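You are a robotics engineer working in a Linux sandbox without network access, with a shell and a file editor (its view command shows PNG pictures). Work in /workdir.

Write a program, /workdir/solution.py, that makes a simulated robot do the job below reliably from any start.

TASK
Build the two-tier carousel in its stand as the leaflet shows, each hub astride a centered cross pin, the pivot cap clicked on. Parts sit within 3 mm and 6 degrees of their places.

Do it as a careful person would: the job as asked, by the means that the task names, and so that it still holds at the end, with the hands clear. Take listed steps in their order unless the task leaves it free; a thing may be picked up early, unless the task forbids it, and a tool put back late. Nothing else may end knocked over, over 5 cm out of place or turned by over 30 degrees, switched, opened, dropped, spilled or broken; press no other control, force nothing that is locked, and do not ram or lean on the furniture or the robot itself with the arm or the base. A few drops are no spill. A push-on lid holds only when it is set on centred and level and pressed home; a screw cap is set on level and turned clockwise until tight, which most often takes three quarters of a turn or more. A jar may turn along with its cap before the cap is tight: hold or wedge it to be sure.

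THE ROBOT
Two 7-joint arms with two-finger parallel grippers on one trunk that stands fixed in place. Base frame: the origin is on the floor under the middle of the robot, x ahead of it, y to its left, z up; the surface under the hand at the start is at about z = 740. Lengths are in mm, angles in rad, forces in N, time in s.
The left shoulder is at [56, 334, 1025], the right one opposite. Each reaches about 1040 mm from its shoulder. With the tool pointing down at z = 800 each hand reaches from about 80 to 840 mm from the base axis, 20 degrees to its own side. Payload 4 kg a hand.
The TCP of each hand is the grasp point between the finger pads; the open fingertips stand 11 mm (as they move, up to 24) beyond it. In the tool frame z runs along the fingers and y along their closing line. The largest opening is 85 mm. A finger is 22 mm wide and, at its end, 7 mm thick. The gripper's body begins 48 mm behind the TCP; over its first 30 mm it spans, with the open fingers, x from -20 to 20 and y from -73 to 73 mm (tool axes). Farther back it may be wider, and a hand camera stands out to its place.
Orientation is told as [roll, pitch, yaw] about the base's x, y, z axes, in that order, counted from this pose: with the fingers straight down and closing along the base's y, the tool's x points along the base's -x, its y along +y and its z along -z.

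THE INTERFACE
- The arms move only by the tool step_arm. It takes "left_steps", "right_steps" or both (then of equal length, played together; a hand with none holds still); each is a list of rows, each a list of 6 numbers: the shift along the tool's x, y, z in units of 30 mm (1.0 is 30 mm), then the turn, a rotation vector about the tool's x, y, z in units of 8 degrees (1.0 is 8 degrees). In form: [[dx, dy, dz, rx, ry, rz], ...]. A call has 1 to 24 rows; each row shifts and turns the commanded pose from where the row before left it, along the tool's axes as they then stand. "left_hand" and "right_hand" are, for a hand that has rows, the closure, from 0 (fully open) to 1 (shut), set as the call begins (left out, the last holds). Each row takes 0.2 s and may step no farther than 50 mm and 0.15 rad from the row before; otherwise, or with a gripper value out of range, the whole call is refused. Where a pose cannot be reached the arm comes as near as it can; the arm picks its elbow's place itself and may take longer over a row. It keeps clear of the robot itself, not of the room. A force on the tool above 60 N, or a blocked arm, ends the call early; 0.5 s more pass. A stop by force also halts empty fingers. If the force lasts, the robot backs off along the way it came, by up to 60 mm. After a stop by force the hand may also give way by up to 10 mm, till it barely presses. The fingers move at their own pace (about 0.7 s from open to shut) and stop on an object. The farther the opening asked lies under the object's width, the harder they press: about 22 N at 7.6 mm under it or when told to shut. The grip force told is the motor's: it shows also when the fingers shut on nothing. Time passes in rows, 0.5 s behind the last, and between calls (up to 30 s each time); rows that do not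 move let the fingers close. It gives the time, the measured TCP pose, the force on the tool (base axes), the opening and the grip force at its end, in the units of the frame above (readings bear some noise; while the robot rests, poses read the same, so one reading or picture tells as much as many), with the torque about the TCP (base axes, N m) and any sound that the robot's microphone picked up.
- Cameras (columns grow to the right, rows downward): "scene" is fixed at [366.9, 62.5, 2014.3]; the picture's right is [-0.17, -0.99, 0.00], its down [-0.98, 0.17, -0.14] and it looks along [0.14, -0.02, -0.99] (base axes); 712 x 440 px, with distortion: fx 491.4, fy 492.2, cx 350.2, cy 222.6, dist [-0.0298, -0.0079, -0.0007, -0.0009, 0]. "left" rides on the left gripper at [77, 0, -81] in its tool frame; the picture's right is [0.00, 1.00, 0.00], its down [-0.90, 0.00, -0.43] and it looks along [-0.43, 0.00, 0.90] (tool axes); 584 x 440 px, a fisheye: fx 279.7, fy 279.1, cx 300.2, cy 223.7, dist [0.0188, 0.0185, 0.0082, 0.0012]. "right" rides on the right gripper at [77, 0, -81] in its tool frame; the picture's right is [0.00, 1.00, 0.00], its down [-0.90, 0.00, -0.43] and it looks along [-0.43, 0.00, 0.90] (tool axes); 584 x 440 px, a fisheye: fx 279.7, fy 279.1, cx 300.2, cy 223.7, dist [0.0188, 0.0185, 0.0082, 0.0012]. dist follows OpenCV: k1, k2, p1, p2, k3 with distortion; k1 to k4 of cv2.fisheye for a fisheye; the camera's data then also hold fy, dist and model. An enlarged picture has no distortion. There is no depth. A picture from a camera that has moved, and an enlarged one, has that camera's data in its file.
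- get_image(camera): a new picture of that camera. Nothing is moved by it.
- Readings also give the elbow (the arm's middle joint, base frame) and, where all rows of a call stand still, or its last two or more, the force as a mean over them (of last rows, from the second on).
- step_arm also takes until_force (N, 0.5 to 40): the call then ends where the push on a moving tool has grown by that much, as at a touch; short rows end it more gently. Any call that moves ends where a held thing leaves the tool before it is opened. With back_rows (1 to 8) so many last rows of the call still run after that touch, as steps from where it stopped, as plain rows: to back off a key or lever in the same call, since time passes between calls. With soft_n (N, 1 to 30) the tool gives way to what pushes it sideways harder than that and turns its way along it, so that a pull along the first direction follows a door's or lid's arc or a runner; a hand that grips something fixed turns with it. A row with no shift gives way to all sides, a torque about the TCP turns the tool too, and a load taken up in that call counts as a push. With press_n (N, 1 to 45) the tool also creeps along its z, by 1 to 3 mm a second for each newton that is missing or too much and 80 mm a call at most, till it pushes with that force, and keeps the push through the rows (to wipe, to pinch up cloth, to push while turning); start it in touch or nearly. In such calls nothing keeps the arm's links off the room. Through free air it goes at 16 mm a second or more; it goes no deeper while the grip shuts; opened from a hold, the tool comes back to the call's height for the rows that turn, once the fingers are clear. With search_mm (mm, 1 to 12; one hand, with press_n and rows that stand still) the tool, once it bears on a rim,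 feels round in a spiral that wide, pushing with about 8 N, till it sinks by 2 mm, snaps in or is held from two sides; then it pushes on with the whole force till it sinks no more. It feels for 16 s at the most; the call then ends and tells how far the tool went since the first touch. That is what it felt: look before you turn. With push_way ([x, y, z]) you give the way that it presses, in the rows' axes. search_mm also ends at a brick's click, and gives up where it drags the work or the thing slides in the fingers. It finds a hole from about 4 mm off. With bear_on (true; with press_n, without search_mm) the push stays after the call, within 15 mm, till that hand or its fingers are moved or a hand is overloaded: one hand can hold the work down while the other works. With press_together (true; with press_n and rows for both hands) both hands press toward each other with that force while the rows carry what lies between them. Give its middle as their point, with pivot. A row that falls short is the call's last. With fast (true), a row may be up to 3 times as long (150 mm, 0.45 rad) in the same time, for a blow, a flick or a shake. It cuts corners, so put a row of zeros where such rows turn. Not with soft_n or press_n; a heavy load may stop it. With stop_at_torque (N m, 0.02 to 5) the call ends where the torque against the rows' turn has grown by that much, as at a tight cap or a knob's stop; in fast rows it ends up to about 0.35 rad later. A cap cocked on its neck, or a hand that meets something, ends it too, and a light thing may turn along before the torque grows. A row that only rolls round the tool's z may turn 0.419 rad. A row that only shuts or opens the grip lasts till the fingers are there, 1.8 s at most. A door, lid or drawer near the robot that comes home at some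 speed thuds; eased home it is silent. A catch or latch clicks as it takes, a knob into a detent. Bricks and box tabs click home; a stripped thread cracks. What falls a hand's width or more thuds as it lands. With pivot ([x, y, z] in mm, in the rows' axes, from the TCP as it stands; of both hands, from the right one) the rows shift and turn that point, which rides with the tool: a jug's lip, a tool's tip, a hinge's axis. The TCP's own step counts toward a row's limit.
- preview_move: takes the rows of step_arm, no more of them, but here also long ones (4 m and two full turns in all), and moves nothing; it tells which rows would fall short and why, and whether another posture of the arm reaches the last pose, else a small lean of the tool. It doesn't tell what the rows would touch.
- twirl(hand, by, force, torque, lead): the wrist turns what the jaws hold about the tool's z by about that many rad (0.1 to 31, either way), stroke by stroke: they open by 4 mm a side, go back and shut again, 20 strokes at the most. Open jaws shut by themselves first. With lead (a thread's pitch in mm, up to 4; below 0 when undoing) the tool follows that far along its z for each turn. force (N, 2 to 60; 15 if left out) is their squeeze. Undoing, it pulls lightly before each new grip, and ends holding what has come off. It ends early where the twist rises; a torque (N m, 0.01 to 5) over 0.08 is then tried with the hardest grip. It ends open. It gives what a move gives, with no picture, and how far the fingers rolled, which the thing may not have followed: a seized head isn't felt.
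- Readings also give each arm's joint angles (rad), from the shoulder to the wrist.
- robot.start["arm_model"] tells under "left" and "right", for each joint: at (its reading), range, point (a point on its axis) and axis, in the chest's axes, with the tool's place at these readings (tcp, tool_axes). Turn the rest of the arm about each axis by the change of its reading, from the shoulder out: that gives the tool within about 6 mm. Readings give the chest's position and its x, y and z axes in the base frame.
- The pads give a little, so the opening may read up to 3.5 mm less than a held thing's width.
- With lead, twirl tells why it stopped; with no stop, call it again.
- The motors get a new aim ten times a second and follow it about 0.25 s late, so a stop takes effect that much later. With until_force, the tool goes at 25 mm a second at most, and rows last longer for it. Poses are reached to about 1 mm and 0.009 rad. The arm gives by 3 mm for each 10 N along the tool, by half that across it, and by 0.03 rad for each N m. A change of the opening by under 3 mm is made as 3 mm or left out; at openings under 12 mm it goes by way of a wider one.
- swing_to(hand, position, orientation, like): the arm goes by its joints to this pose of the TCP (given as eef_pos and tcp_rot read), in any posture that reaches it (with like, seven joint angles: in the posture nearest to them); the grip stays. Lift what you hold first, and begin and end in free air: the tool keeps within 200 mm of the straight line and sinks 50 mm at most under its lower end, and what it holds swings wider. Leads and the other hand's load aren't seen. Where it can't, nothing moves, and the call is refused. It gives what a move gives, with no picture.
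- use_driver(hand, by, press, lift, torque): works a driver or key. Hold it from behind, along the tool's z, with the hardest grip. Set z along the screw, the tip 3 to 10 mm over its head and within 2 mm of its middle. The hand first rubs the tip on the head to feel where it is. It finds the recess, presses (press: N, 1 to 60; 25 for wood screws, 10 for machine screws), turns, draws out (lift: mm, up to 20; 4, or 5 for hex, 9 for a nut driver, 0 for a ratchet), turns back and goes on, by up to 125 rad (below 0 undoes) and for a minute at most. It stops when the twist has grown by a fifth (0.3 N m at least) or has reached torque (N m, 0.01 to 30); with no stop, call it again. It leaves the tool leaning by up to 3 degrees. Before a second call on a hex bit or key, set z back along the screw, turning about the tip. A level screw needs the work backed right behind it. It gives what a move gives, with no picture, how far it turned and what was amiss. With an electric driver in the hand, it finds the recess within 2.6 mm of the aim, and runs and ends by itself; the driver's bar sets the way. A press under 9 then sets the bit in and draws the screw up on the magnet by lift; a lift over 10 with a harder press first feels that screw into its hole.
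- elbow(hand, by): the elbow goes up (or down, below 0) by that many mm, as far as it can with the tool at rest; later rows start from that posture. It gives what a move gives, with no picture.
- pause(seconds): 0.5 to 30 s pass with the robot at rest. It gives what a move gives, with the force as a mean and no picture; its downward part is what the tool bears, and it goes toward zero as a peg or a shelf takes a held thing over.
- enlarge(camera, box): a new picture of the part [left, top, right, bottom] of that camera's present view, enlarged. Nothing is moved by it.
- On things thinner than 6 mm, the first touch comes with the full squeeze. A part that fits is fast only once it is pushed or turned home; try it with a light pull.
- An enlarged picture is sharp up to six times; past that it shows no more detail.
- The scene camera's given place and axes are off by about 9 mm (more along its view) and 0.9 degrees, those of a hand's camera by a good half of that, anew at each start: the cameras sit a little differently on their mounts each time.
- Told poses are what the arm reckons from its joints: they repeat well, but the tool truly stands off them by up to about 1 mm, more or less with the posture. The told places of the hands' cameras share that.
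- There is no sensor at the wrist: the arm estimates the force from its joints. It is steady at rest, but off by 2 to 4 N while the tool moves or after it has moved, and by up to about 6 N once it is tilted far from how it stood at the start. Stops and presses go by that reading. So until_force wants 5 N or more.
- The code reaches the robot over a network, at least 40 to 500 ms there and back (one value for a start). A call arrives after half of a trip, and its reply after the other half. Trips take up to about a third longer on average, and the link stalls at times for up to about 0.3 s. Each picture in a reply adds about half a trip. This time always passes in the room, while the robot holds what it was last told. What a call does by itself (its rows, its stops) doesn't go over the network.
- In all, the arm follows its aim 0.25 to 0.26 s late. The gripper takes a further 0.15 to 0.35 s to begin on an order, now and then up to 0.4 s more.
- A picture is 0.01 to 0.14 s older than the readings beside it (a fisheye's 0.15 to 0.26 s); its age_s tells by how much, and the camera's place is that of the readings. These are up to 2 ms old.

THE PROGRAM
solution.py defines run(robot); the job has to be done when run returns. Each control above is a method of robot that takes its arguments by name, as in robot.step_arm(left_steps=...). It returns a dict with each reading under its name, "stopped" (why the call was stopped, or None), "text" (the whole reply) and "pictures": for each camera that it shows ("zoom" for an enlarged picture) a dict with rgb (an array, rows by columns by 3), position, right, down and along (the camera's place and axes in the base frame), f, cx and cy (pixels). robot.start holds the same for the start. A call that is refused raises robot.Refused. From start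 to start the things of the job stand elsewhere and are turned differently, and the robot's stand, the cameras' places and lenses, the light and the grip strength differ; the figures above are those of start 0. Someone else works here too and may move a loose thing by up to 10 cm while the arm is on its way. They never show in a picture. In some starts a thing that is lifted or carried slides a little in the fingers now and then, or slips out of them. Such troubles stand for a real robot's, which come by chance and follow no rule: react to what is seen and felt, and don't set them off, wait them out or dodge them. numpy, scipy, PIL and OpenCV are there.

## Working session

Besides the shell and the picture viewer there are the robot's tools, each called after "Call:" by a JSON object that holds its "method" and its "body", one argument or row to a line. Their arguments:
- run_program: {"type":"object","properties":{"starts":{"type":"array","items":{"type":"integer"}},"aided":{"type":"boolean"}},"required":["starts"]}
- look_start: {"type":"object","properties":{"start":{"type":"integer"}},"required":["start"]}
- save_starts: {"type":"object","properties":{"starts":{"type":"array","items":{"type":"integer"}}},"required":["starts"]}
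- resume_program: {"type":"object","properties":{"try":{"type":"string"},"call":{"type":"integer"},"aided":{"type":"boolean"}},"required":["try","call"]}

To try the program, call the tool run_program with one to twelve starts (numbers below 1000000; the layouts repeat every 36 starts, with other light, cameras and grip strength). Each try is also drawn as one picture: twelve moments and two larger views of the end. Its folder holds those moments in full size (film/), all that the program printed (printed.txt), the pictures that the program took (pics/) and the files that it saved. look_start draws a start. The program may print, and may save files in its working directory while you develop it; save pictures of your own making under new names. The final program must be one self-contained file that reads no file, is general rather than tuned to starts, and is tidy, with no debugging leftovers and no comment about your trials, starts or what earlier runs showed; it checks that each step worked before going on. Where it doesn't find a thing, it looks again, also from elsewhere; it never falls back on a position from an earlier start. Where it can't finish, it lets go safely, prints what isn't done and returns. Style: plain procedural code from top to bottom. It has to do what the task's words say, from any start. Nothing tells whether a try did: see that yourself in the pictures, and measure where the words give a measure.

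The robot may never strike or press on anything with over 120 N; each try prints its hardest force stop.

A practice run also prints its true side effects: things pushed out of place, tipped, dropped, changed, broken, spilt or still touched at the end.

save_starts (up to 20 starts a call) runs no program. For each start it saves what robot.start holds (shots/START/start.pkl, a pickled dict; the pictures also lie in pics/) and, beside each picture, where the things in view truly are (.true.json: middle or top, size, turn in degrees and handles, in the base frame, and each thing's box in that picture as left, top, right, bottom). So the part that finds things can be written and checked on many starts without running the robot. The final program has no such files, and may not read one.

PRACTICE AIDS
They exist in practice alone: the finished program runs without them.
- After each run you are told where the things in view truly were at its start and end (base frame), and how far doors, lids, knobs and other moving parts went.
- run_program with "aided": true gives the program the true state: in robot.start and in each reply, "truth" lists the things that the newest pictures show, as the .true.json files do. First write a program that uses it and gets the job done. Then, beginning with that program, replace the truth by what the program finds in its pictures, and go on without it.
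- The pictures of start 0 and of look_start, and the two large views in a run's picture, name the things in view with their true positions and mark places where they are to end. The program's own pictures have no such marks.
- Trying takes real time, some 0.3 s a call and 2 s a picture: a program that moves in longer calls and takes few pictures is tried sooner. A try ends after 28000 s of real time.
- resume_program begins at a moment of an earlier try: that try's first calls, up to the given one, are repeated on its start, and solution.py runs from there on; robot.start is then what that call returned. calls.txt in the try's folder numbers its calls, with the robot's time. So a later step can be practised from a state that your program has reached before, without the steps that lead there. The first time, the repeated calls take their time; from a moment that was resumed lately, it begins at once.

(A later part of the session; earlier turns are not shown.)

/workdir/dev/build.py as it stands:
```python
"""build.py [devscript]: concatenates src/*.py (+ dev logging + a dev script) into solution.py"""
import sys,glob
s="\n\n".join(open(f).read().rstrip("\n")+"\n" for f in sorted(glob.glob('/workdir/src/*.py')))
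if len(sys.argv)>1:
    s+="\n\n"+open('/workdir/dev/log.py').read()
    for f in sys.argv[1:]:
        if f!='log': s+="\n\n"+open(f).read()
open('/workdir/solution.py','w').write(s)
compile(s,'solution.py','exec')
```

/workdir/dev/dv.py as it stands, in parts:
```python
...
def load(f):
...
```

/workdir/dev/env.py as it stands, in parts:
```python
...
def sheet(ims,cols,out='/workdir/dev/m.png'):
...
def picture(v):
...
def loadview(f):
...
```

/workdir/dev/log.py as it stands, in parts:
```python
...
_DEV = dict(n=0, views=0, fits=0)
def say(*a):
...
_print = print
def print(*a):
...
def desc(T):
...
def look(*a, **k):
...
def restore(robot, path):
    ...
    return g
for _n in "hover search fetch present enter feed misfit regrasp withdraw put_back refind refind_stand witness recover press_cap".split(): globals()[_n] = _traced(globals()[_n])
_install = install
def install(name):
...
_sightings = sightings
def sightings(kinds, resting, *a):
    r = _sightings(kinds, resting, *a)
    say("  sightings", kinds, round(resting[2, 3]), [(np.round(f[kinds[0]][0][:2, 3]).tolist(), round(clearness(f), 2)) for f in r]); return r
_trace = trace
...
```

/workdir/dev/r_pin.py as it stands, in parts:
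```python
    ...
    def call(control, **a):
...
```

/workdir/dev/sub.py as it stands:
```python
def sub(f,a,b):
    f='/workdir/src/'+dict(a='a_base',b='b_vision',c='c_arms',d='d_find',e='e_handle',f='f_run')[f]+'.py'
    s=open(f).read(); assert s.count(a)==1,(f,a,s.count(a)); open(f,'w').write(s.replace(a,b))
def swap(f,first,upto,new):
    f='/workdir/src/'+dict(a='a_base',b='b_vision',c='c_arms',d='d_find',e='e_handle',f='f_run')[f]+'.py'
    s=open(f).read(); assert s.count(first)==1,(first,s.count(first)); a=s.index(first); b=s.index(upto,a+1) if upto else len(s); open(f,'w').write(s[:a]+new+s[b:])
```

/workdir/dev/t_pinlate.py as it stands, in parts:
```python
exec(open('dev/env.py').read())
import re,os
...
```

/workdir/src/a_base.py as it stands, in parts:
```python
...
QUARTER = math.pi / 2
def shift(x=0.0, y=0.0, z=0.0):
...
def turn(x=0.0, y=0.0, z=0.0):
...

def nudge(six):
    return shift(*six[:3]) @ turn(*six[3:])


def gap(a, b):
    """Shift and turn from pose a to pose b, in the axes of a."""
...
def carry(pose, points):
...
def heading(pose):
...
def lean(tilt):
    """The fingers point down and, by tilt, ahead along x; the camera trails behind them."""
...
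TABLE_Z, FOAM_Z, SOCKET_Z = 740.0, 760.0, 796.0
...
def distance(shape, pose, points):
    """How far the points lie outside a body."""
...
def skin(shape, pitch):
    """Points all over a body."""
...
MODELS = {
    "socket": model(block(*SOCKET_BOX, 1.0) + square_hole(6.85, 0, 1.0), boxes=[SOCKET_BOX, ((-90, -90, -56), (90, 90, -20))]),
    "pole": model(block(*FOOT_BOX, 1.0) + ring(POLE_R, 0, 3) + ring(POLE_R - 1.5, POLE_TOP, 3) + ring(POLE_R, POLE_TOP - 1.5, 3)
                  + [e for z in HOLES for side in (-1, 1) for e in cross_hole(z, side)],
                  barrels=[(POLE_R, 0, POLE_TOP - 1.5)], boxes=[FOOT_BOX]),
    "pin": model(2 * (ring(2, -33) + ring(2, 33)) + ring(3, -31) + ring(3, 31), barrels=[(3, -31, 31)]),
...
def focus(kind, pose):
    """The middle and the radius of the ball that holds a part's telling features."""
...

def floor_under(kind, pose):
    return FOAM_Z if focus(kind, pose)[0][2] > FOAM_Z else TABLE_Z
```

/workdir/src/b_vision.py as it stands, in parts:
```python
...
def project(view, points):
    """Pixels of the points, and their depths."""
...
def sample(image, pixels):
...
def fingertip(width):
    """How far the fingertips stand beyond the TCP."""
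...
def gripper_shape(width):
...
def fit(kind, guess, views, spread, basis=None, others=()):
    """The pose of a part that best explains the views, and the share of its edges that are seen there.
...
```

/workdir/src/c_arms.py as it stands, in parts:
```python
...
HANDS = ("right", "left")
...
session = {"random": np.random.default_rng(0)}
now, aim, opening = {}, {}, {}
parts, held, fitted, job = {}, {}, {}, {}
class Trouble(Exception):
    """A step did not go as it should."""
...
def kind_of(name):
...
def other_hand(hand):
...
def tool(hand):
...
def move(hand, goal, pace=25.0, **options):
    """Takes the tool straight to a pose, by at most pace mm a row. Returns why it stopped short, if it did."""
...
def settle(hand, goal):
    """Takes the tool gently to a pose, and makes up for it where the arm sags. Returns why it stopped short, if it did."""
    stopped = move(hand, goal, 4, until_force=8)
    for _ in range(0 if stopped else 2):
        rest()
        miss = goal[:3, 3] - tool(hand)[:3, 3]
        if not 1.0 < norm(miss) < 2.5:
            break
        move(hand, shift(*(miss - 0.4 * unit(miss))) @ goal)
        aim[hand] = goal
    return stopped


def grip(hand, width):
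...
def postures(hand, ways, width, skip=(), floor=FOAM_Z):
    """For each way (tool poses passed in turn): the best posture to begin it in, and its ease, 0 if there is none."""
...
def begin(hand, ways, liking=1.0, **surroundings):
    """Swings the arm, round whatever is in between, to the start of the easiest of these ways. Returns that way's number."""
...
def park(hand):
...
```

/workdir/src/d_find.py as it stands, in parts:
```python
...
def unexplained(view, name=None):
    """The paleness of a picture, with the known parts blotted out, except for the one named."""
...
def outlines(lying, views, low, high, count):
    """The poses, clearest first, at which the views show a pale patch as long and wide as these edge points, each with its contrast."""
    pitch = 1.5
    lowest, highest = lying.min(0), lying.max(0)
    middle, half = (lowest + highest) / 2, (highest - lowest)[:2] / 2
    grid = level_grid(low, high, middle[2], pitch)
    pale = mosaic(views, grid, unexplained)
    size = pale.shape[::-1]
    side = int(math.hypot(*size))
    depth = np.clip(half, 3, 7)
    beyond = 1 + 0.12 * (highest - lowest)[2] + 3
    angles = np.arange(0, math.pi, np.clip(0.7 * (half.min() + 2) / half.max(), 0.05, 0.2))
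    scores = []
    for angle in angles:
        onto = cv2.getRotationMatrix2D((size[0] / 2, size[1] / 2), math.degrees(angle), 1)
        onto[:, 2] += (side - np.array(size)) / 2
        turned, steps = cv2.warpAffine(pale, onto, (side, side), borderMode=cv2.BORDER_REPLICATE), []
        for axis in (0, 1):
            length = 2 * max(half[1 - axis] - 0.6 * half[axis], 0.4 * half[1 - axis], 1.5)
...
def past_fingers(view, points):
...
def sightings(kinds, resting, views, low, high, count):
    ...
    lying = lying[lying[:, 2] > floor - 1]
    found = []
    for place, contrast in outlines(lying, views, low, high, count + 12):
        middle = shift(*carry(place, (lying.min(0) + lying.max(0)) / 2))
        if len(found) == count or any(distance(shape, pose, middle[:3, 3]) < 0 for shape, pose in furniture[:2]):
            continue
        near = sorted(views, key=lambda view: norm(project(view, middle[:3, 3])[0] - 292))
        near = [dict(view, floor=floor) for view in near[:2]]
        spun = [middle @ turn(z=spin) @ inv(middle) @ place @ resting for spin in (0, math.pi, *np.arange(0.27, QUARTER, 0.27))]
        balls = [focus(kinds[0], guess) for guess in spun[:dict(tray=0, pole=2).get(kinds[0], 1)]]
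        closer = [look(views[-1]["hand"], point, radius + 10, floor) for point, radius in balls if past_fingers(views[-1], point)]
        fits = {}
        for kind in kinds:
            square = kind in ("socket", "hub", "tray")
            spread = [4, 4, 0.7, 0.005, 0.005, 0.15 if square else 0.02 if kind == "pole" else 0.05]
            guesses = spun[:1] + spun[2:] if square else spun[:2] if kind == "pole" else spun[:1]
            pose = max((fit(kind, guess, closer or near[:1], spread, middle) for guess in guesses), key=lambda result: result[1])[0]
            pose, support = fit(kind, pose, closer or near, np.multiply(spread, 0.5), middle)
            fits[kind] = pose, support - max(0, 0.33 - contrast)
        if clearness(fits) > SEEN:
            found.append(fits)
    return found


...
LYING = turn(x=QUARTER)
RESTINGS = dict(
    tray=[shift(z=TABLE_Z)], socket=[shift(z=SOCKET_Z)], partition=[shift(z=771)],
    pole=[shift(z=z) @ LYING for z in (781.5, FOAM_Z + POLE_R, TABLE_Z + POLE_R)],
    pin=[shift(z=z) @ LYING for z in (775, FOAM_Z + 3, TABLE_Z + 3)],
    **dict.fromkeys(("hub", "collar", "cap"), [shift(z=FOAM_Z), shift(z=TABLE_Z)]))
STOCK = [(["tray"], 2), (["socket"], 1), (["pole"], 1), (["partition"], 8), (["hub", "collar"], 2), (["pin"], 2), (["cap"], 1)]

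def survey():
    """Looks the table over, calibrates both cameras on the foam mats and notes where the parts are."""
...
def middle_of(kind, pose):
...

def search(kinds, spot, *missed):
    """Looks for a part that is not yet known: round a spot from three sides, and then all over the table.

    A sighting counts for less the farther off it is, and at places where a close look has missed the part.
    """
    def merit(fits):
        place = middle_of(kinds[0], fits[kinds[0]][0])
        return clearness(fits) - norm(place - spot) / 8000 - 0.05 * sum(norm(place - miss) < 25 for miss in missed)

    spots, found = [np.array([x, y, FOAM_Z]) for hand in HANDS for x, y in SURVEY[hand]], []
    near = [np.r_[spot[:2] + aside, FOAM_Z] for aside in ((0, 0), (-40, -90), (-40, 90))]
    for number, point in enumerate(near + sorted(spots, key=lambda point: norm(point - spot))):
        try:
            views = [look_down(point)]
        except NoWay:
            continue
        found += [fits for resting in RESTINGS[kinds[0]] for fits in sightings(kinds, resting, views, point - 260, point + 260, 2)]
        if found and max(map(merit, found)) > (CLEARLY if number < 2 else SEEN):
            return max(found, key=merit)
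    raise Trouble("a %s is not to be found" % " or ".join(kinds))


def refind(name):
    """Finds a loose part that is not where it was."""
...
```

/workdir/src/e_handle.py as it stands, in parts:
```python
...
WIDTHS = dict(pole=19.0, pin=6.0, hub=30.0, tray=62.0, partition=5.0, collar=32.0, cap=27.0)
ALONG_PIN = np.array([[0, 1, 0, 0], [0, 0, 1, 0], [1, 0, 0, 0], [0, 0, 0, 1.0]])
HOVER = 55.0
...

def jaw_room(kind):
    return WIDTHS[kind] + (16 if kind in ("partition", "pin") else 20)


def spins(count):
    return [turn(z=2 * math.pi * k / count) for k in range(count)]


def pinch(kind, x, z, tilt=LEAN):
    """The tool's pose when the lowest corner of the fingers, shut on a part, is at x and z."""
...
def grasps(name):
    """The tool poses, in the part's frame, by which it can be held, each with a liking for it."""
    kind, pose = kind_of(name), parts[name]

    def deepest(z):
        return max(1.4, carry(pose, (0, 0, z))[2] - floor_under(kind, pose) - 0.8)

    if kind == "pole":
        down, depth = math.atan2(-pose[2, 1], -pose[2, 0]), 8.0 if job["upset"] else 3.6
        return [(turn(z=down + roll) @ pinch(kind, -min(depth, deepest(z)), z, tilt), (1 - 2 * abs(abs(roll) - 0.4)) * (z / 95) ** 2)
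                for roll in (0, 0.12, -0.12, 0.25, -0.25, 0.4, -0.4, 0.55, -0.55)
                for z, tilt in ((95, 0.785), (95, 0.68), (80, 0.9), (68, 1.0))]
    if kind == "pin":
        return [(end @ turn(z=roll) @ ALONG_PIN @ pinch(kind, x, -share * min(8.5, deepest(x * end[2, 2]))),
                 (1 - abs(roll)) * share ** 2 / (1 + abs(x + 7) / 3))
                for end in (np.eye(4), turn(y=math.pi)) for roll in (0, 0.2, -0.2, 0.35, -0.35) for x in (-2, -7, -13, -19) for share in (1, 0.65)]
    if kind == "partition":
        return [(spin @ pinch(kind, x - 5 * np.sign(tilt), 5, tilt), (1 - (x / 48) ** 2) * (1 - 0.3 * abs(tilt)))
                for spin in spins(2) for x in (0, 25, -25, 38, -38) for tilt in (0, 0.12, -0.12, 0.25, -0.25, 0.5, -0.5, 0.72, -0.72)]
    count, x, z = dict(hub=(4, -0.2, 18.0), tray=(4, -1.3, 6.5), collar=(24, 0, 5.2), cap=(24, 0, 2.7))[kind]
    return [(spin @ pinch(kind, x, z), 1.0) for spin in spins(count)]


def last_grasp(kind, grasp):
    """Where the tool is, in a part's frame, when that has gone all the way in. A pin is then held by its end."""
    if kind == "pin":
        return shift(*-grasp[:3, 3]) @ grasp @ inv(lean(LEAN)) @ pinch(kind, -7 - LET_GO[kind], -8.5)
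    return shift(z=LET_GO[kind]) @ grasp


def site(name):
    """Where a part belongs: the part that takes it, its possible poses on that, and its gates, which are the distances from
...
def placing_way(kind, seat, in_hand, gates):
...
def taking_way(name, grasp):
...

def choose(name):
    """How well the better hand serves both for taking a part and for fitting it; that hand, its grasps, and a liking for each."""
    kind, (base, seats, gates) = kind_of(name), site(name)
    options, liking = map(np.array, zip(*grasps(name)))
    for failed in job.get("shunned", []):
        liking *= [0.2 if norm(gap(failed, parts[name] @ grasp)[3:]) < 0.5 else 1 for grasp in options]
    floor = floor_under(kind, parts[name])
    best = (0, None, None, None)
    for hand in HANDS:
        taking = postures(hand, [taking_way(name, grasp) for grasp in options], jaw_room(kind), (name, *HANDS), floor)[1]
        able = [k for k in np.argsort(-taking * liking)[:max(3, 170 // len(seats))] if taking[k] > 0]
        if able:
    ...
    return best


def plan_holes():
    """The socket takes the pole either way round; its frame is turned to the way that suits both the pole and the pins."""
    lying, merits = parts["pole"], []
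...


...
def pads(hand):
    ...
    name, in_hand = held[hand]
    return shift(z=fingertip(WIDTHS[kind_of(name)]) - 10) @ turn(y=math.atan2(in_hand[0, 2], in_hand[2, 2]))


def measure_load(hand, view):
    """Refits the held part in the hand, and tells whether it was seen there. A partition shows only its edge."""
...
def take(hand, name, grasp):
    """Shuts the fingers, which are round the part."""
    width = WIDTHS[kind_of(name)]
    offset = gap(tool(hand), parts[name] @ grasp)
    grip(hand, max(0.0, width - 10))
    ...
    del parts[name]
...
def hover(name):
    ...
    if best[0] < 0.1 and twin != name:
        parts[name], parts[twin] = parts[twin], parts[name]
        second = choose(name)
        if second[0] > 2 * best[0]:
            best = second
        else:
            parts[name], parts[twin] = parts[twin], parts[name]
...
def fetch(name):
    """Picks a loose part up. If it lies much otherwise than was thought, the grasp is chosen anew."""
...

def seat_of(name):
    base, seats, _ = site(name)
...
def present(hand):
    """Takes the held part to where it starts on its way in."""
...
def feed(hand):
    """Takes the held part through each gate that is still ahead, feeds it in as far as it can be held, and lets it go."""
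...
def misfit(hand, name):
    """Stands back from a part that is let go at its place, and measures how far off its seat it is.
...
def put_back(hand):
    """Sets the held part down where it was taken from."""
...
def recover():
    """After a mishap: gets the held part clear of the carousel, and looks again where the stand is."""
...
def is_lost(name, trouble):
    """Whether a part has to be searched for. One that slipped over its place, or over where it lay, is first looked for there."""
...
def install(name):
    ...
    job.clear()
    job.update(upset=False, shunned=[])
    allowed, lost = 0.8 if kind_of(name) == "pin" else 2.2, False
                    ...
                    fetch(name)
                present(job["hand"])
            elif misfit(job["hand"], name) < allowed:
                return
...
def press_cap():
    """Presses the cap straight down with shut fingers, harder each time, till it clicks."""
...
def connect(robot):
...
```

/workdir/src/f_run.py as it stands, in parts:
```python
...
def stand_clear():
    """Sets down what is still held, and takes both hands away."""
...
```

```bash
cd /workdir; rm -rf src_old027; cp -r src src_old027
python3 - <<'E'
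exec(open('dev/sub.py').read())
sub('c',"if not 1.0 < norm(miss) < 2.5:","if not 1.0 < norm(miss) < 4.0:")
swap('a',"def floor_under",None,'''def toppled(kind, pose):
    """Whether a part that should stand upright lies on its side or its head."""
    return kind not in ("pole", "pin") and pose[2, 2] < 0.6


def lowest(kind, pose):
    return carry(pose, MODELS[kind]["runs"])[..., 2].min()


def floor_under(kind, pose):
    level = lowest(kind, pose) + 10 if toppled(kind, pose) else focus(kind, pose)[0][2]
    return FOAM_Z if level > FOAM_Z else TABLE_Z
''')
sub('d','''    lowest, highest = lying.min(0), lying.max(0)
    middle, half = (lowest + highest) / 2, (highest - lowest)[:2] / 2
''','''    middle, half = (lying.min(0) + lying.max(0)) / 2, np.ptp(lying[:, :2], axis=0) / 2
''')
sub('d',"beyond = 1 + 0.12 * (highest - lowest)[2] + 3","beyond = 4 + 0.12 * np.ptp(lying[:, 2])")
swap('d',"        spun = [middle @ turn(z=spin)","            pose = max((fit(kind, guess, closer",'''        spun, play = yaws(kinds[0], resting)
        guesses = [middle @ turn(z=spin) @ inv(middle) @ place @ resting for spin in spun]
        balls = [focus(kinds[0], guess) for guess in guesses[:dict(tray=0, pole=2).get(kinds[0], 1)]]
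        closer = [look(views[-1]["hand"], point, radius + 10, floor) for point, radius in balls if past_fingers(views[-1], point)]
        fits, spread = {}, [4, 4, 0.7, 0.005, 0.005, play]
        for kind in kinds:
''')
sub('d','''def sightings(kinds''','''def yaws(kind, resting):
    """The turns by which a resting part may differ from the heading of its outline, and how closely one of them is right."""
    if kind == "pole":
        return (0, math.pi), 0.02
    if kind in ("pin", "partition") or (kind in ("collar", "cap") and abs(resting[2, 2]) > 0.99):
        return (0,), 0.05
    return np.arange(0, QUARTER if abs(resting[2, 2]) > 0.99 else 2 * math.pi, 0.27), 0.15


def sightings(kinds''')
sub('d','''STOCK = [''','''TOPPLES = dict(partition=[LYING], cap=[LYING, turn(x=2.26)], collar=[turn(x=2.32), turn(x=math.pi)],
               hub=[LYING @ turn(z=roll) for roll in (0, 0.52, -0.52)] + [turn(x=2.16), turn(x=math.pi)])
STOCK = [''')
sub('d','''def search(kinds, spot, *missed):''','''def restings(kind):
    """The poses, at x = y = 0, in which a part is laid out or may come to rest after a fall."""
    return RESTINGS[kind] + [shift(z=floor - lowest(kind, pose)) @ pose for pose in TOPPLES.get(kind, []) for floor in (FOAM_Z, TABLE_Z)]


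def search(kinds, spot, *missed):''')
sub('d',"for resting in RESTINGS[kinds[0]] for fits","for resting in restings(kinds[0]) for fits")

sub('e','''ALONG_PIN = np''','''SPANS = dict(hub=(56.0, 11.5), collar=(58.0, 2.0), cap=(27.0, 7.0), partition=(50.0, 0.0))
ALONG_PIN = np''')
sub('e','''def jaw_room(kind):
    return WIDTHS[kind] + (16 if kind in ("partition", "pin") else 20)
''','''def width_of(kind):
    """How wide the part in work is where it is gripped."""
    return SPANS[kind][0] if job["toppled"] else WIDTHS[kind]


def jaw_room(kind):
    return width_of(kind) + (16 if kind in ("partition", "pin") else 20)
''')
sub('e','''def last_grasp(''','''def rough_grasps(name):
    """The same for a toppled part. It is held from below or by one end, so that the other hand has room for the proper grasp."""
    kind, pose = kind_of(name), parts[name]
    (width, level), flat, options = SPANS[kind], kind == "partition", []
    bearing = heading(pose) if flat else math.atan2(pose[1, 2], pose[0, 2])
    for spin, end, tilt in product(spins(2 if flat else 8), (36, -36) if flat else (0,), (0,) if flat else (0, 0.3, -0.3, 0.6, -0.6)):
        point = carry(pose, (end, 0, level))
        depth = min(6, (point[2] - floor_under(kind, pose) - 1 - 11 * math.sin(abs(tilt))) / math.cos(tilt))
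        grasp = inv(pose) @ shift(*point) @ turn(z=bearing) @ spin @ lean(tilt) @ shift(z=depth - fingertip(width))
        if flat or (abs(grasp[2, 1]) < 0.1 and grasp[2, 2] > 0.45):
            options.append((grasp, 1.0 if flat else grasp[2, 2] * (1 - abs(tilt))))
    return options


def last_grasp(''')
swap('e',"def choose(name):","def plan_holes",'''def placing_ease(hand, name, options):
    """How easily the hand fits a part that it holds by each of these grasps."""
    kind, (base, seats, gates) = kind_of(name), site(name)
    ways = [placing_way(kind, parts[base] @ seat, inv(grasp), gates) for grasp in options for seat in seats]
    return postures(hand, ways, jaw_room(kind), (name, *HANDS))[1].reshape(len(options), -1).max(1)


def choose(name):
    """How well the better hand serves both for taking a part and for fitting it; that hand, its grasps, and a liking for each."""
    kind = kind_of(name)
    job["toppled"] = toppled(kind, parts[name])
    options, liking = map(np.array, zip(*(rough_grasps if job["toppled"] else grasps)(name)))
    for failed in job.get("shunned", []):
        liking *= [0.2 if norm(gap(failed, parts[name] @ grasp)[3:]) < 0.5 else 1 for grasp in options]
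    floor = floor_under(kind, parts[name])
    best = (0, None, None, None)
    for hand in HANDS:
        taking = postures(hand, [taking_way(name, grasp) for grasp in options], jaw_room(kind), (name, *HANDS), floor)[1]
        able = [k for k in np.argsort(-taking * liking)[:max(3, 170 // len(site(name)[1]))] if taking[k] > 0]
        if able:
            placing = liking[able] * (1 if job["toppled"] else placing_ease(hand, name, options[able]))
            merit = np.max(taking[able] * placing) * (1.0 if (hand == "left") == (parts[name][1, 3] > 0) else 0.6)
            best = max(best, (merit, hand, options[able], placing), key=lambda choice: choice[0])
    return best


''')
sub('e',"fingertip(WIDTHS[kind_of(name)]) - 10)","fingertip(width_of(kind_of(name))) - 10)")
sub('e',"    width = WIDTHS[kind_of(name)]\n","    width = width_of(kind_of(name))\n")
sub('e','''        else:
            parts[name], parts[twin] = parts[twin], parts[name]
    merit, hand, options, liking = best
''','''        else:
            parts[name], parts[twin] = parts[twin], parts[name]
    merit, hand, options, liking = best
    job["toppled"] = toppled(kind, parts[name])
''')
sub('e','''def seat_of(name):''','''def meetings(giver, first, second):
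    """Poses of a part, over the table, at which two hands that hold it by these grasps come from above and from their own sides."""
    random, side = session["random"], 1 if giver == "left" else -1
    poses = [shift(*random.uniform([380, -350, 900], [680, 350, 1250])) @ turn(*Rotation.random(random_state=random).as_rotvec())
             for _ in range(1500)]
    return [pose for pose in poses if all(side * sign * (pose @ grasp)[1, 2] < -0.2 and (pose @ grasp)[2, 2] < 0
                                          for grasp, sign in ((first, 1), (second, -1)))][:60]


def hand_over(giver):
    """Passes a part that was picked up toppled to the other hand, which takes it by a proper grasp."""
    name, taker = held[giver][0], other_hand(giver)
    kind, fingers = kind_of(name), gripper_shape(opening[giver])
    if not measure_load(giver, look(giver, *focus(kind, tool(giver) @ held[giver][1]))):
        raise Trouble("the %s is not seen in the hand" % name)
    first, room = inv(held[giver][1]), WIDTHS[kind] + 14
    options = [(distance(fingers, first, carry(grasp, skin(gripper_shape(room), 4))).min() * liking, grasp) for grasp, liking in grasps(name)]
    options = np.array([grasp for merit, grasp in sorted(options, key=lambda option: -option[0])[:4] if merit > 0])
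    choices = [(pose, grasp, ease) for grasp, ease in zip(options, placing_ease(taker, name, options)) for pose in meetings(giver, first, grasp)]
    ways = [[pose @ shift(z=height) @ grasp for height in (90, 1.5)] for pose, grasp, _ in choices]
    liking = postures(taker, ways, room, HANDS)[1] * [ease * math.exp(-pose[2, 3] / 400) for pose, _, ease in choices]
    chosen = begin(giver, [[pose @ first, pose @ first @ shift(z=-70)] for pose, _, _ in choices], liking)
    grip(taker, room)
    begin(taker, [ways[chosen]], skip=HANDS)
    part, grasp = tool(giver) @ held[giver][1], choices[chosen][1]
    if move(taker, part @ shift(z=25) @ grasp, 5, until_force=8) or settle(taker, part @ shift(z=1.5) @ grasp):
        raise Trouble("the hands do not meet at the %s" % name)
    wide = jaw_room(kind)
    parts[name], job["toppled"] = part, False
    take(taker, name, grasp)
    del held[giver]
    job.update(hand=taker, grasp=last_grasp(kind, grasp))
    grip(giver, wide)
    move(giver, aim[giver] @ shift(z=-70), 5, until_force=10)
    park(giver)


def seat_of(name):''')
sub('e','''                present(job["hand"])
''','''                if job["toppled"]:
                    hand_over(job["hand"])
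                present(job["hand"])
''')
sub('e','''job.update(upset=False, shunned=[])''','''job.update(upset=False, toppled=False, shunned=[])''')
sub('e','''    kind, pose = kind_of(name), parts[name]

    def deepest(z):
        return max(1.4, carry(pose, (0, 0, z))[2] - floor_under(kind, pose) - 0.8)
''','''    kind, pose = kind_of(name), parts.get(name)

    def deepest(z):
        return max(1.4, carry(pose, (0, 0, z))[2] - floor_under(kind, pose) - 0.8)
''')
E
sed -i 's/"hover search fetch present/"hover search fetch hand_over present/' dev/log.py
sed -i 's/say("  sightings", kinds, round(resting\[2, 3\]), /say("  sightings", kinds, round(resting[2, 3]), "tilt", round(math.degrees(math.acos(resting[2, 2]))), /' dev/log.py
cat > dev/r_res.py <<'E'
def run(robot):
    import glob
    me = [d for d in ("027_start40", "027_start50", "027_start53") if abs(_pickle.load(open(f"/workdir/runs/{d}/s_survey.pkl", "rb"))["arms"]["left"]["at"] - np.array(robot.start["arm_model"]["left"]["at"])).max() < 1e-3] if "arm_model" in robot.start else []
    best = min((norm(s["aim"]["right"][:3, 3] - robot.start["right_eef_pos"]), f) for f in glob.glob("/workdir/runs/027_start*/s_trouble*.pkl") for s in [_pickle.load(open(f, "rb"))])
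    say(best); restore(robot, best[1])
    global install
    job["toppled"] = False
    try:
        refind("cap")
        _hover = globals()["hover"]
        def hover(name):
            job["upset"] = True
            return _hover(name)
        globals()["hover"] = hover
        install("cap"); press_cap(); print("The carousel is built.")
    except Trouble as t: print("FAILED", t)
    stand_clear()
E
python3 dev/build.py dev/r_res.py; python3 dev/lint.py | grep -v unused | head
```

```text
long lines: [1672, 1675, 1679, 1681, 1692, 1706, 1707, 1721, 1728, 1735, 1743, 1744] lines 1757
```

Call:
{"method": "resume_program", "body": {
  "try": "027_start40",
  "call": 1074
}}

```text
start 40: the program ran to its end; ended at 2919 s after 2058 calls; force stops 0; side effects: none; picture: runs/030_start40/film.png
truly, at the start (base frame, mm): carousel stand middle [505.0, -86.0, 768.0], turned 102.0 degrees; carousel pole middle [827.0, -340.0, 781.0], turned 3.0 degrees; cross pin middle [726.0, -523.0, 775.0], turned -87.0 degrees; tray hub middle [737.0, -227.0, 778.0], turned -87.0 degrees; carousel tray middle [495.0, 320.0, 753.0], turned -174.0 degrees; tray partition middle [765.0, 386.0, 771.0], turned 0.0 degrees; tray partition middle [765.0, 350.0, 771.0], turned 0.0 degrees; tray partition middle [765.0, 314.0, 771.0], turned 0.0 degrees; tray partition middle [765.0, 278.0, 771.0], turned 0.0 degrees; retaining collar middle [744.0, -374.0, 769.0], turned -87.0 degrees; cross pin middle [766.0, -521.0, 775.0], turned -87.0 degrees; tray hub middle [740.0, -300.0, 778.0], turned -87.0 degrees; carousel tray middle [493.0, -420.0, 753.0], turned 160.0 degrees; tray partition middle [765.0, 242.0, 771.0], turned 0.0 degrees; tray partition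 middle [765.0, 206.0, 771.0], turned 0.0 degrees; tray partition middle [765.0, 170.0, 771.0], turned 0.0 degrees
truly, at the end (base frame, mm): carousel stand middle [505.0, -86.0, 768.0], turned 102.0 degrees; carousel pole middle [505.0, -86.0, 913.0], turned 12.0 degrees; carousel tray middle [505.0, -85.0, 860.0], turned -168.0 degrees; tray partition middle [582.0, -69.0, 876.0], turned 12.0 degrees; tray partition middle [521.0, -163.0, 877.0], turned -78.0 degrees; retaining collar middle [505.0, -86.0, 910.0], turned -40.0 degrees; carousel tray middle [505.0, -86.0, 1000.0], turned -168.0 degrees; tray partition middle [521.0, -164.0, 1014.0], turned -78.0 degrees; tray partition middle [763.0, 148.0, 762.0], turned 0.0 degrees; tray partition middle [583.0, -71.0, 1016.0], turned 12.0 degrees; retaining collar middle [505.0, -86.0, 1049.0], turned -59.0 degrees; pivot cap middle [505.0, -86.0, 1076.0], turned -140.0 degrees
The carousel is built.
```

```bash
cd /workdir; ls runs | tail -3; wc -l runs/030_start40/log.txt; head -3 runs/030_start40/log.txt | cut -c1-200; grep -a -n "TROUBLE\|SLIP\|REFOUND\|=====\|>> \|RESULT\|PRINT" runs/030_start40/log.txt | cut -c1-170 | head -70
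```

```text
028_start40
029_start40
030_start40
492 runs/030_start40/log.txt
(np.float64(76.11708086888233), '/workdir/runs/027_start40/s_trouble2.pkl')
>> refind cap
>> search
2:>> refind cap
3:>> search
52:REFOUND cap [ 243.69 -595.27  781.87] rpy [129.49   0.   -71.22]
53:===== cap
54:>> recover
55:>> fetch cap
56:>> hover cap
66:TROUBLE in hover the cap is not where it was
68:PRINT Trouble: the cap is not where it was.
69:>> refind cap
70:>> search
95:REFOUND cap [ 452.63 -772.61  761.93] rpy [129.49   0.    65.22]
96:>> recover
97:>> fetch cap
98:>> hover cap
106:TROUBLE in hover the cap is not where it was
108:PRINT Trouble: the cap is not where it was.
109:>> refind cap
110:>> search
135:REFOUND cap [  36.81 -601.18  781.92] rpy [129.49  -0.   -79.  ]
136:>> recover
137:>> fetch cap
138:>> hover cap
146:TROUBLE in hover the cap is not where it was
148:PRINT Trouble: the cap is not where it was.
149:>> refind cap
150:>> search
183:REFOUND cap [ 319.06 -334.38  781.97] rpy [129.5    0.01  30.58]
184:>> recover
185:>> fetch cap
186:>> hover cap
198:TROUBLE in hover the cap is not where it was
200:PRINT Trouble: the cap is not where it was.
201:>> refind cap
202:>> search
231:REFOUND cap [  10.47 -624.65  753.51] rpy [  90.     -0.   -175.76]
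232:>> recover
233:>> fetch cap
234:>> hover cap
242:TROUBLE in hover the cap is not where it was
244:PRINT Trouble: the cap is not where it was.
245:>> refind cap
246:>> search
271:REFOUND cap [  -4.48 -608.54  753.54] rpy [90.   -0.   89.43]
272:>> recover
273:>> fetch cap
274:>> hover cap
282:TROUBLE in hover the cap is not where it was
284:PRINT Trouble: the cap is not where it was.
285:>> refind cap
286:>> search
319:REFOUND cap [ 318.75 -340.74  761.96] rpy [ 129.5     0.   -162.13]
320:>> recover
321:>> fetch cap
322:>> hover cap
330:TROUBLE in hover the cap is not where it was
332:PRINT Trouble: the cap is not where it was.
333:>> refind cap
334:>> search
367:REFOUND cap [ 200.55 -576.45  753.55] rpy [90.    0.   89.38]
368:>> recover
369:>> fetch cap
370:>> hover cap
371:TROUBLE in hover neither hand can take the cap to its place
373:PRINT Trouble: neither hand can take the cap to its place.
374:>> refind cap
375:>> search
426:REFOUND cap [ 669.25 -617.28  739.97] rpy [0.02 0.01 0.  ]
427:>> recover
428:>> fetch cap
```

View /workdir/runs/030_start40/film.png

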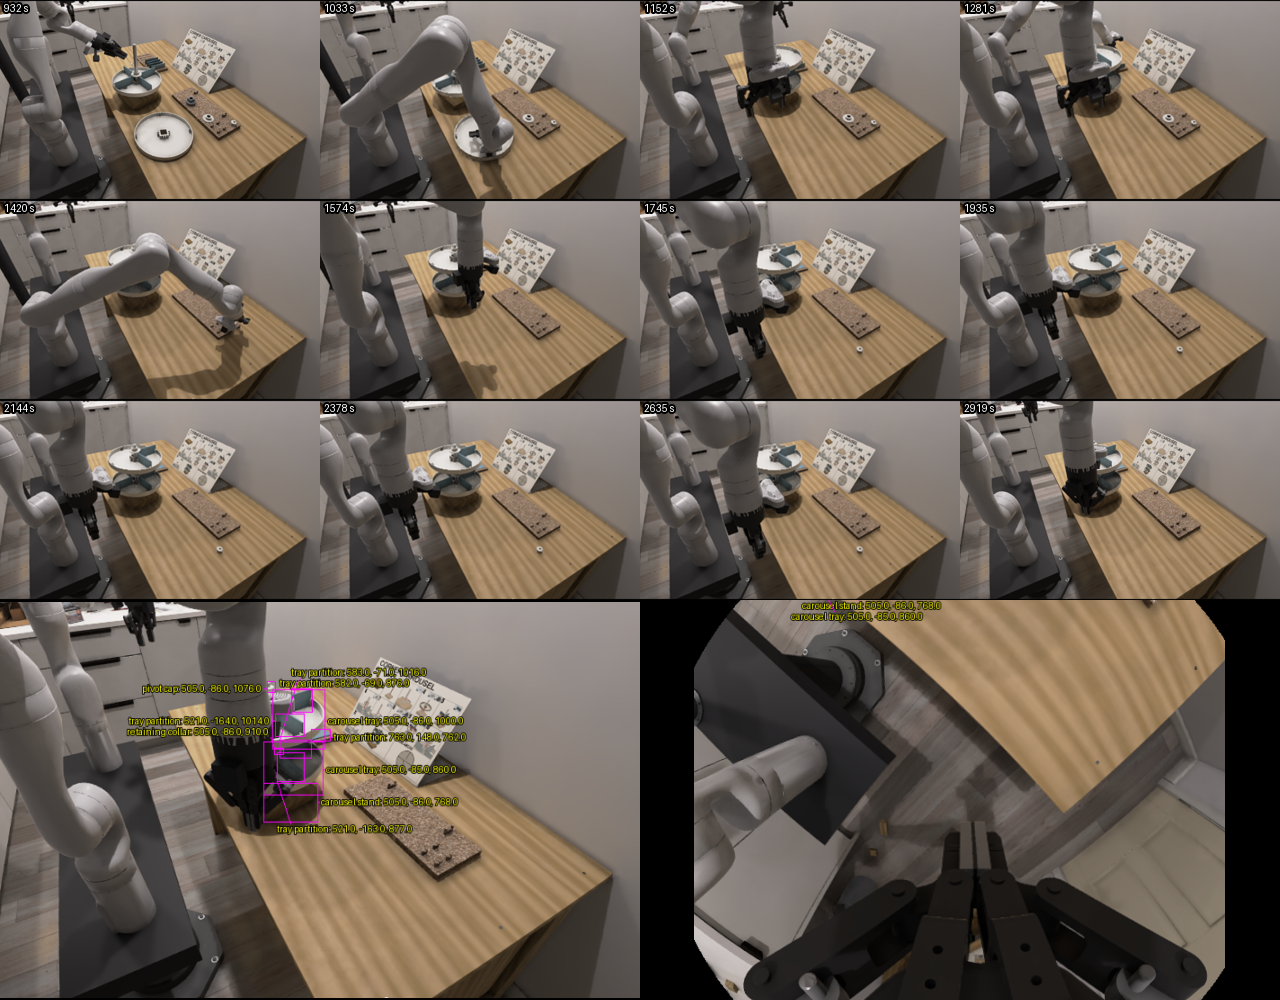

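```bash
cd /workdir; grep -a "sightings\|REFOUND" runs/030_start40/log.txt | grep -v "\[\]$" | sed 's/  sightings ..cap.. //' | cut -c1-120 | head -40; grep -a "fit.* cap v" runs/030_start40/log.txt | cut -c1-60 | head -30; python3 - <<'E'
exec(open('dev/env.py').read())
fs=sorted(glob.glob('runs/030_start40/v*.pkl'))
big=[f for f in fs if loadview(f)['f']<700][:6] if 0 else []
ims=[]
for f in fs[:60]:
    v=loadview(f)
    if v['f']<900: ims.append(cv2.resize(picture(v),(400,400))); cv2.putText(ims[-1],f[-8:-4]+str(v['tool'][:2,3].round()),(3,14),0,0.5,(0,255,255),1)
sheet(ims[:6],3)
E
```

```text
753 tilt 90 [([575.0, -545.0], np.float32(0.34))]
782 tilt 129 [([318.0, -335.0], np.float32(0.36)), ([244.0, -595.0], np.float32(0.4))]
762 tilt 129 [([230.0, -603.0], np.float32(0.34))]
REFOUND cap [ 243.69 -595.27  781.87] rpy [129.49   0.   -71.22]
773 tilt 90 [([53.0, -705.0], np.float32(0.32))]
762 tilt 129 [([453.0, -773.0], np.float32(0.37))]
753 tilt 90 [([11.0, -624.0], np.float32(0.33))]
762 tilt 129 [([22.0, -614.0], np.float32(0.34))]
REFOUND cap [ 452.63 -772.61  761.93] rpy [129.49   0.    65.22]
762 tilt 129 [([451.0, -773.0], np.float32(0.36))]
782 tilt 129 [([37.0, -601.0], np.float32(0.42))]
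REFOUND cap [  36.81 -601.18  781.92] rpy [129.49  -0.   -79.  ]
762 tilt 129 [([451.0, -773.0], np.float32(0.36))]
773 tilt 90 [([38.0, -602.0], np.float32(0.34))]
782 tilt 129 [([319.0, -334.0], np.float32(0.34))]
762 tilt 129 [([319.0, -341.0], np.float32(0.3))]
REFOUND cap [ 319.06 -334.38  781.97] rpy [129.5    0.01  30.58]
762 tilt 129 [([453.0, -773.0], np.float32(0.32))]
773 tilt 90 [([40.0, -603.0], np.float32(0.32))]
753 tilt 90 [([10.0, -625.0], np.float32(0.33))]
762 tilt 129 [([22.0, -615.0], np.float32(0.3))]
REFOUND cap [  10.47 -624.65  753.51] rpy [  90.     -0.   -175.76]
773 tilt 90 [([9.0, -604.0], np.float32(0.46))]
753 tilt 90 [([-4.0, -609.0], np.float32(0.48))]
762 tilt 129 [([6.0, -605.0], np.float32(0.31))]
REFOUND cap [  -4.48 -608.54  753.54] rpy [90.   -0.   89.43]
773 tilt 90 [([25.0, -619.0], np.float32(0.33))]
753 tilt 90 [([13.0, -624.0], np.float32(0.31))]
773 tilt 90 [([337.0, -357.0], 0.31)]
753 tilt 90 [([331.0, -345.0], 0.31)]
782 tilt 129 [([319.0, -334.0], np.float32(0.35))]
762 tilt 129 [([319.0, -341.0], 0.35)]
REFOUND cap [ 318.75 -340.74  761.96] rpy [ 129.5     0.   -162.13]
773 tilt 90 [([30.0, -593.0], np.float32(0.31))]
753 tilt 90 [([11.0, -625.0], np.float32(0.34))]
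782 tilt 129 [([30.0, -617.0], np.float32(0.34))]
753 tilt 90 [([316.0, -394.0], np.float32(0.33)), ([201.0, -576.0], np.float32(0.32))]
REFOUND cap [ 200.55 -576.45  753.55] rpy [90.    0.   89.38]
753 tilt 90 [([10.0, -624.0], np.float32(0.34))]
753 tilt 90 [([316.0, -392.0], np.float32(0.33))]
   fit1 cap v[1344, 1347] s=0.12 d=[-0.04  2.18 -1.   -0.19 
   fit2 cap v[1511, 1514] s=0.13 d=[-0.05  0.75  0.53 -0.22 
   fit3 cap v[1679, 1682] s=0.17 d=[-1.99  1.21  0.43 -0.42 
   fit4 cap v[1928, 1931] s=0.18 d=[-11.24   1.45  -2.98   0
   fit5 cap v[2096, 2099] s=0.14 d=[-2.33 -0.72  0.42 -0.38 
   fit6 cap v[2254, 2257] s=0.27 d=[15.65  3.65  4.26 -0.05 
   fit7 cap v[2498, 2501] s=0.09 d=[ 0.9   0.31 -0.09 -0.06 
   fit8 cap v[3085, 3088] s=0.60 d=[ 0.55 -0.5  -0.21 -0.02 
   fit9 cap v[3092] s=0.56 d=[ 0.2  -0.    0.02 -0.   -0.   
   fit10 cap v[3095] s=0.56 d=[ 0.16  0.03 -0.06  0.01  0.  
   fit18 cap v[3121, 3124] s=0.58 d=[ 0.4   0.32  0.19 -0.02
   fit19 cap v[3121, 3124] s=0.29 d=[-0.17  0.19 -1.21 -0.06
```

View /workdir/dev/m.png

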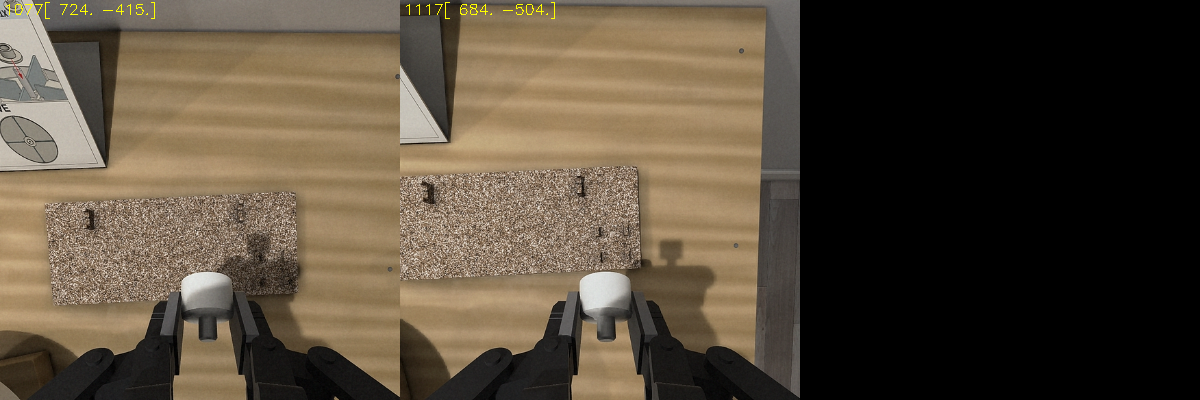

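```bash
cd /workdir
rm -rf runs/028* runs/029* runs/021* runs/022* runs/023* runs/024*
python3 - <<'E'
exec(open('dev/sub.py').read())
sub('d','''def search(kinds, spot, *missed):''','''def on_table(view, kind, pose):
    """Whether mostly wood and foam surround a part, rather than the floor."""
    radius = 25 + np.ptp(MODELS[kind]["skin"], axis=0).max() / 2
    around = middle_of(kind, pose) + np.array([[carry(spin, (radius, 0, 0)) for spin in spins(24)]])
    return np.mean(sample(unexplained(view), project(view, around)[0]) < 0.7) > (0.7 if toppled(kind, pose) else 0.4)


def search(kinds, spot, *missed):''')
sub('d','''        found += [fits for resting in restings(kinds[0]) for fits in sightings(kinds, resting, views, point - 260, point + 260, 2)]
''','''        seen = [fits for resting in restings(kinds[0]) for fits in sightings(kinds, resting, views, point - 260, point + 260, 2)]
        found += [fits for fits in seen if on_table(views[0], kinds[0], fits[kinds[0]][0])]
''')
sub('e','''def spins(count):
    return [turn(z=2 * math.pi * k / count) for k in range(count)]


''','')
sub('a','''def nudge(six):''','''def spins(count):
    return [turn(z=2 * math.pi * k / count) for k in range(count)]


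def nudge(six):''')
E
cat > dev/r_top.py <<'E'
TESTS = ["cap", "hub 1", "collar 1", "partition 1", "cap", "hub 2", "partition 3"]
def drop(hand, R):
    name, in_hand = held[hand]; kind = kind_of(name)
    low, high = ([560, 80, 830], [780, 420, 950]) if kind == "partition" else ([600, -560, 830], [780, -200, 930])
    poses = [shift(*R.uniform(low, high)) @ turn(z=R.uniform(0, 6.3)) @ turn(y=R.uniform(-1.9, 1.9)) @ inv(in_hand) for _ in range(60)]
    begin(hand, [[p] for p in poses], np.array([0.2 + abs((p @ in_hand)[2, 2] - 1) for p in poses]))
    held.pop(hand); parts[name] = tool(hand) @ in_hand
    say("DROP", name, desc(parts[name])); grip(hand, jaw_room(kind)); call("pause", seconds=3)
def run(robot):
    connect(robot); survey(); install("pole")
    R = np.random.default_rng(int(abs(now["left_eef_pos"][0]) * 10 + abs(parts["cap"][1, 3])))
    for name in TESTS:
        say("=====", name); job.clear(); job.update(upset=False, toppled=False, shunned=[]); lost = False; t0 = _DEV["n"]
        try:
            fetch(name)
            if job["toppled"]: hand_over(job["hand"])
            drop(job["hand"], R); job["upset"] = lost = True
            for k in range(5):
                if lost: refind(name)
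                try:
                    lost = False; recover()
                    if not held: fetch(name)
                    was = round(math.degrees(math.acos(job["origin"][2, 2])))
                    if job["toppled"]: hand_over(job["hand"])
                    h = job["hand"]; before = held[h][1]
                    ok = measure_load(h, look(h, *focus(kind_of(name), tool(h) @ before)))
                    _print("OK", name, "tilt", was, "tries", k + 1, "calls", _DEV["n"] - t0, ok, np.round(gap(inv(job["grasp"]), held[h][1]) * [1, 1, 1, 57, 57, 57], 1))
                    break
                except Trouble as t: say("PRINT", t); lost = is_lost(name, t)
            else: raise Trouble("five tries")
            if kind_of(name) == "partition": present(h); feed(h); say("MISFIT", misfit(h, name))
            else:
                spots = [shift(x, y, TABLE_Z) @ s for x in (300, 420, 540, 640) for y in (-620, 560, -200, 150) for s in spins(4)]
                spots = [p for p in spots if p[0, 3] > parts["socket"][0, 3] - 60 and min(distance(MODELS[kind_of(n)], q, p[:3, 3]) for n, q in parts.items()) > 60]
                ease = postures(h, [[shift(z=z) @ p @ inv(held[h][1]) for z in (HOVER, 0)] for p in spots], opening[h], floor=TABLE_Z)[1]
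                job["origin"] = spots[np.argmax(ease)]; put_back(h)
        except Trouble as t:
            _print("FAILED", name, t)
            for h in list(held): n, ih = held.pop(h); parts[n] = tool(h) @ ih; grip(h, 85)
    stand_clear()
E
python3 dev/build.py dev/r_top.py
```

```text
(no output)
```

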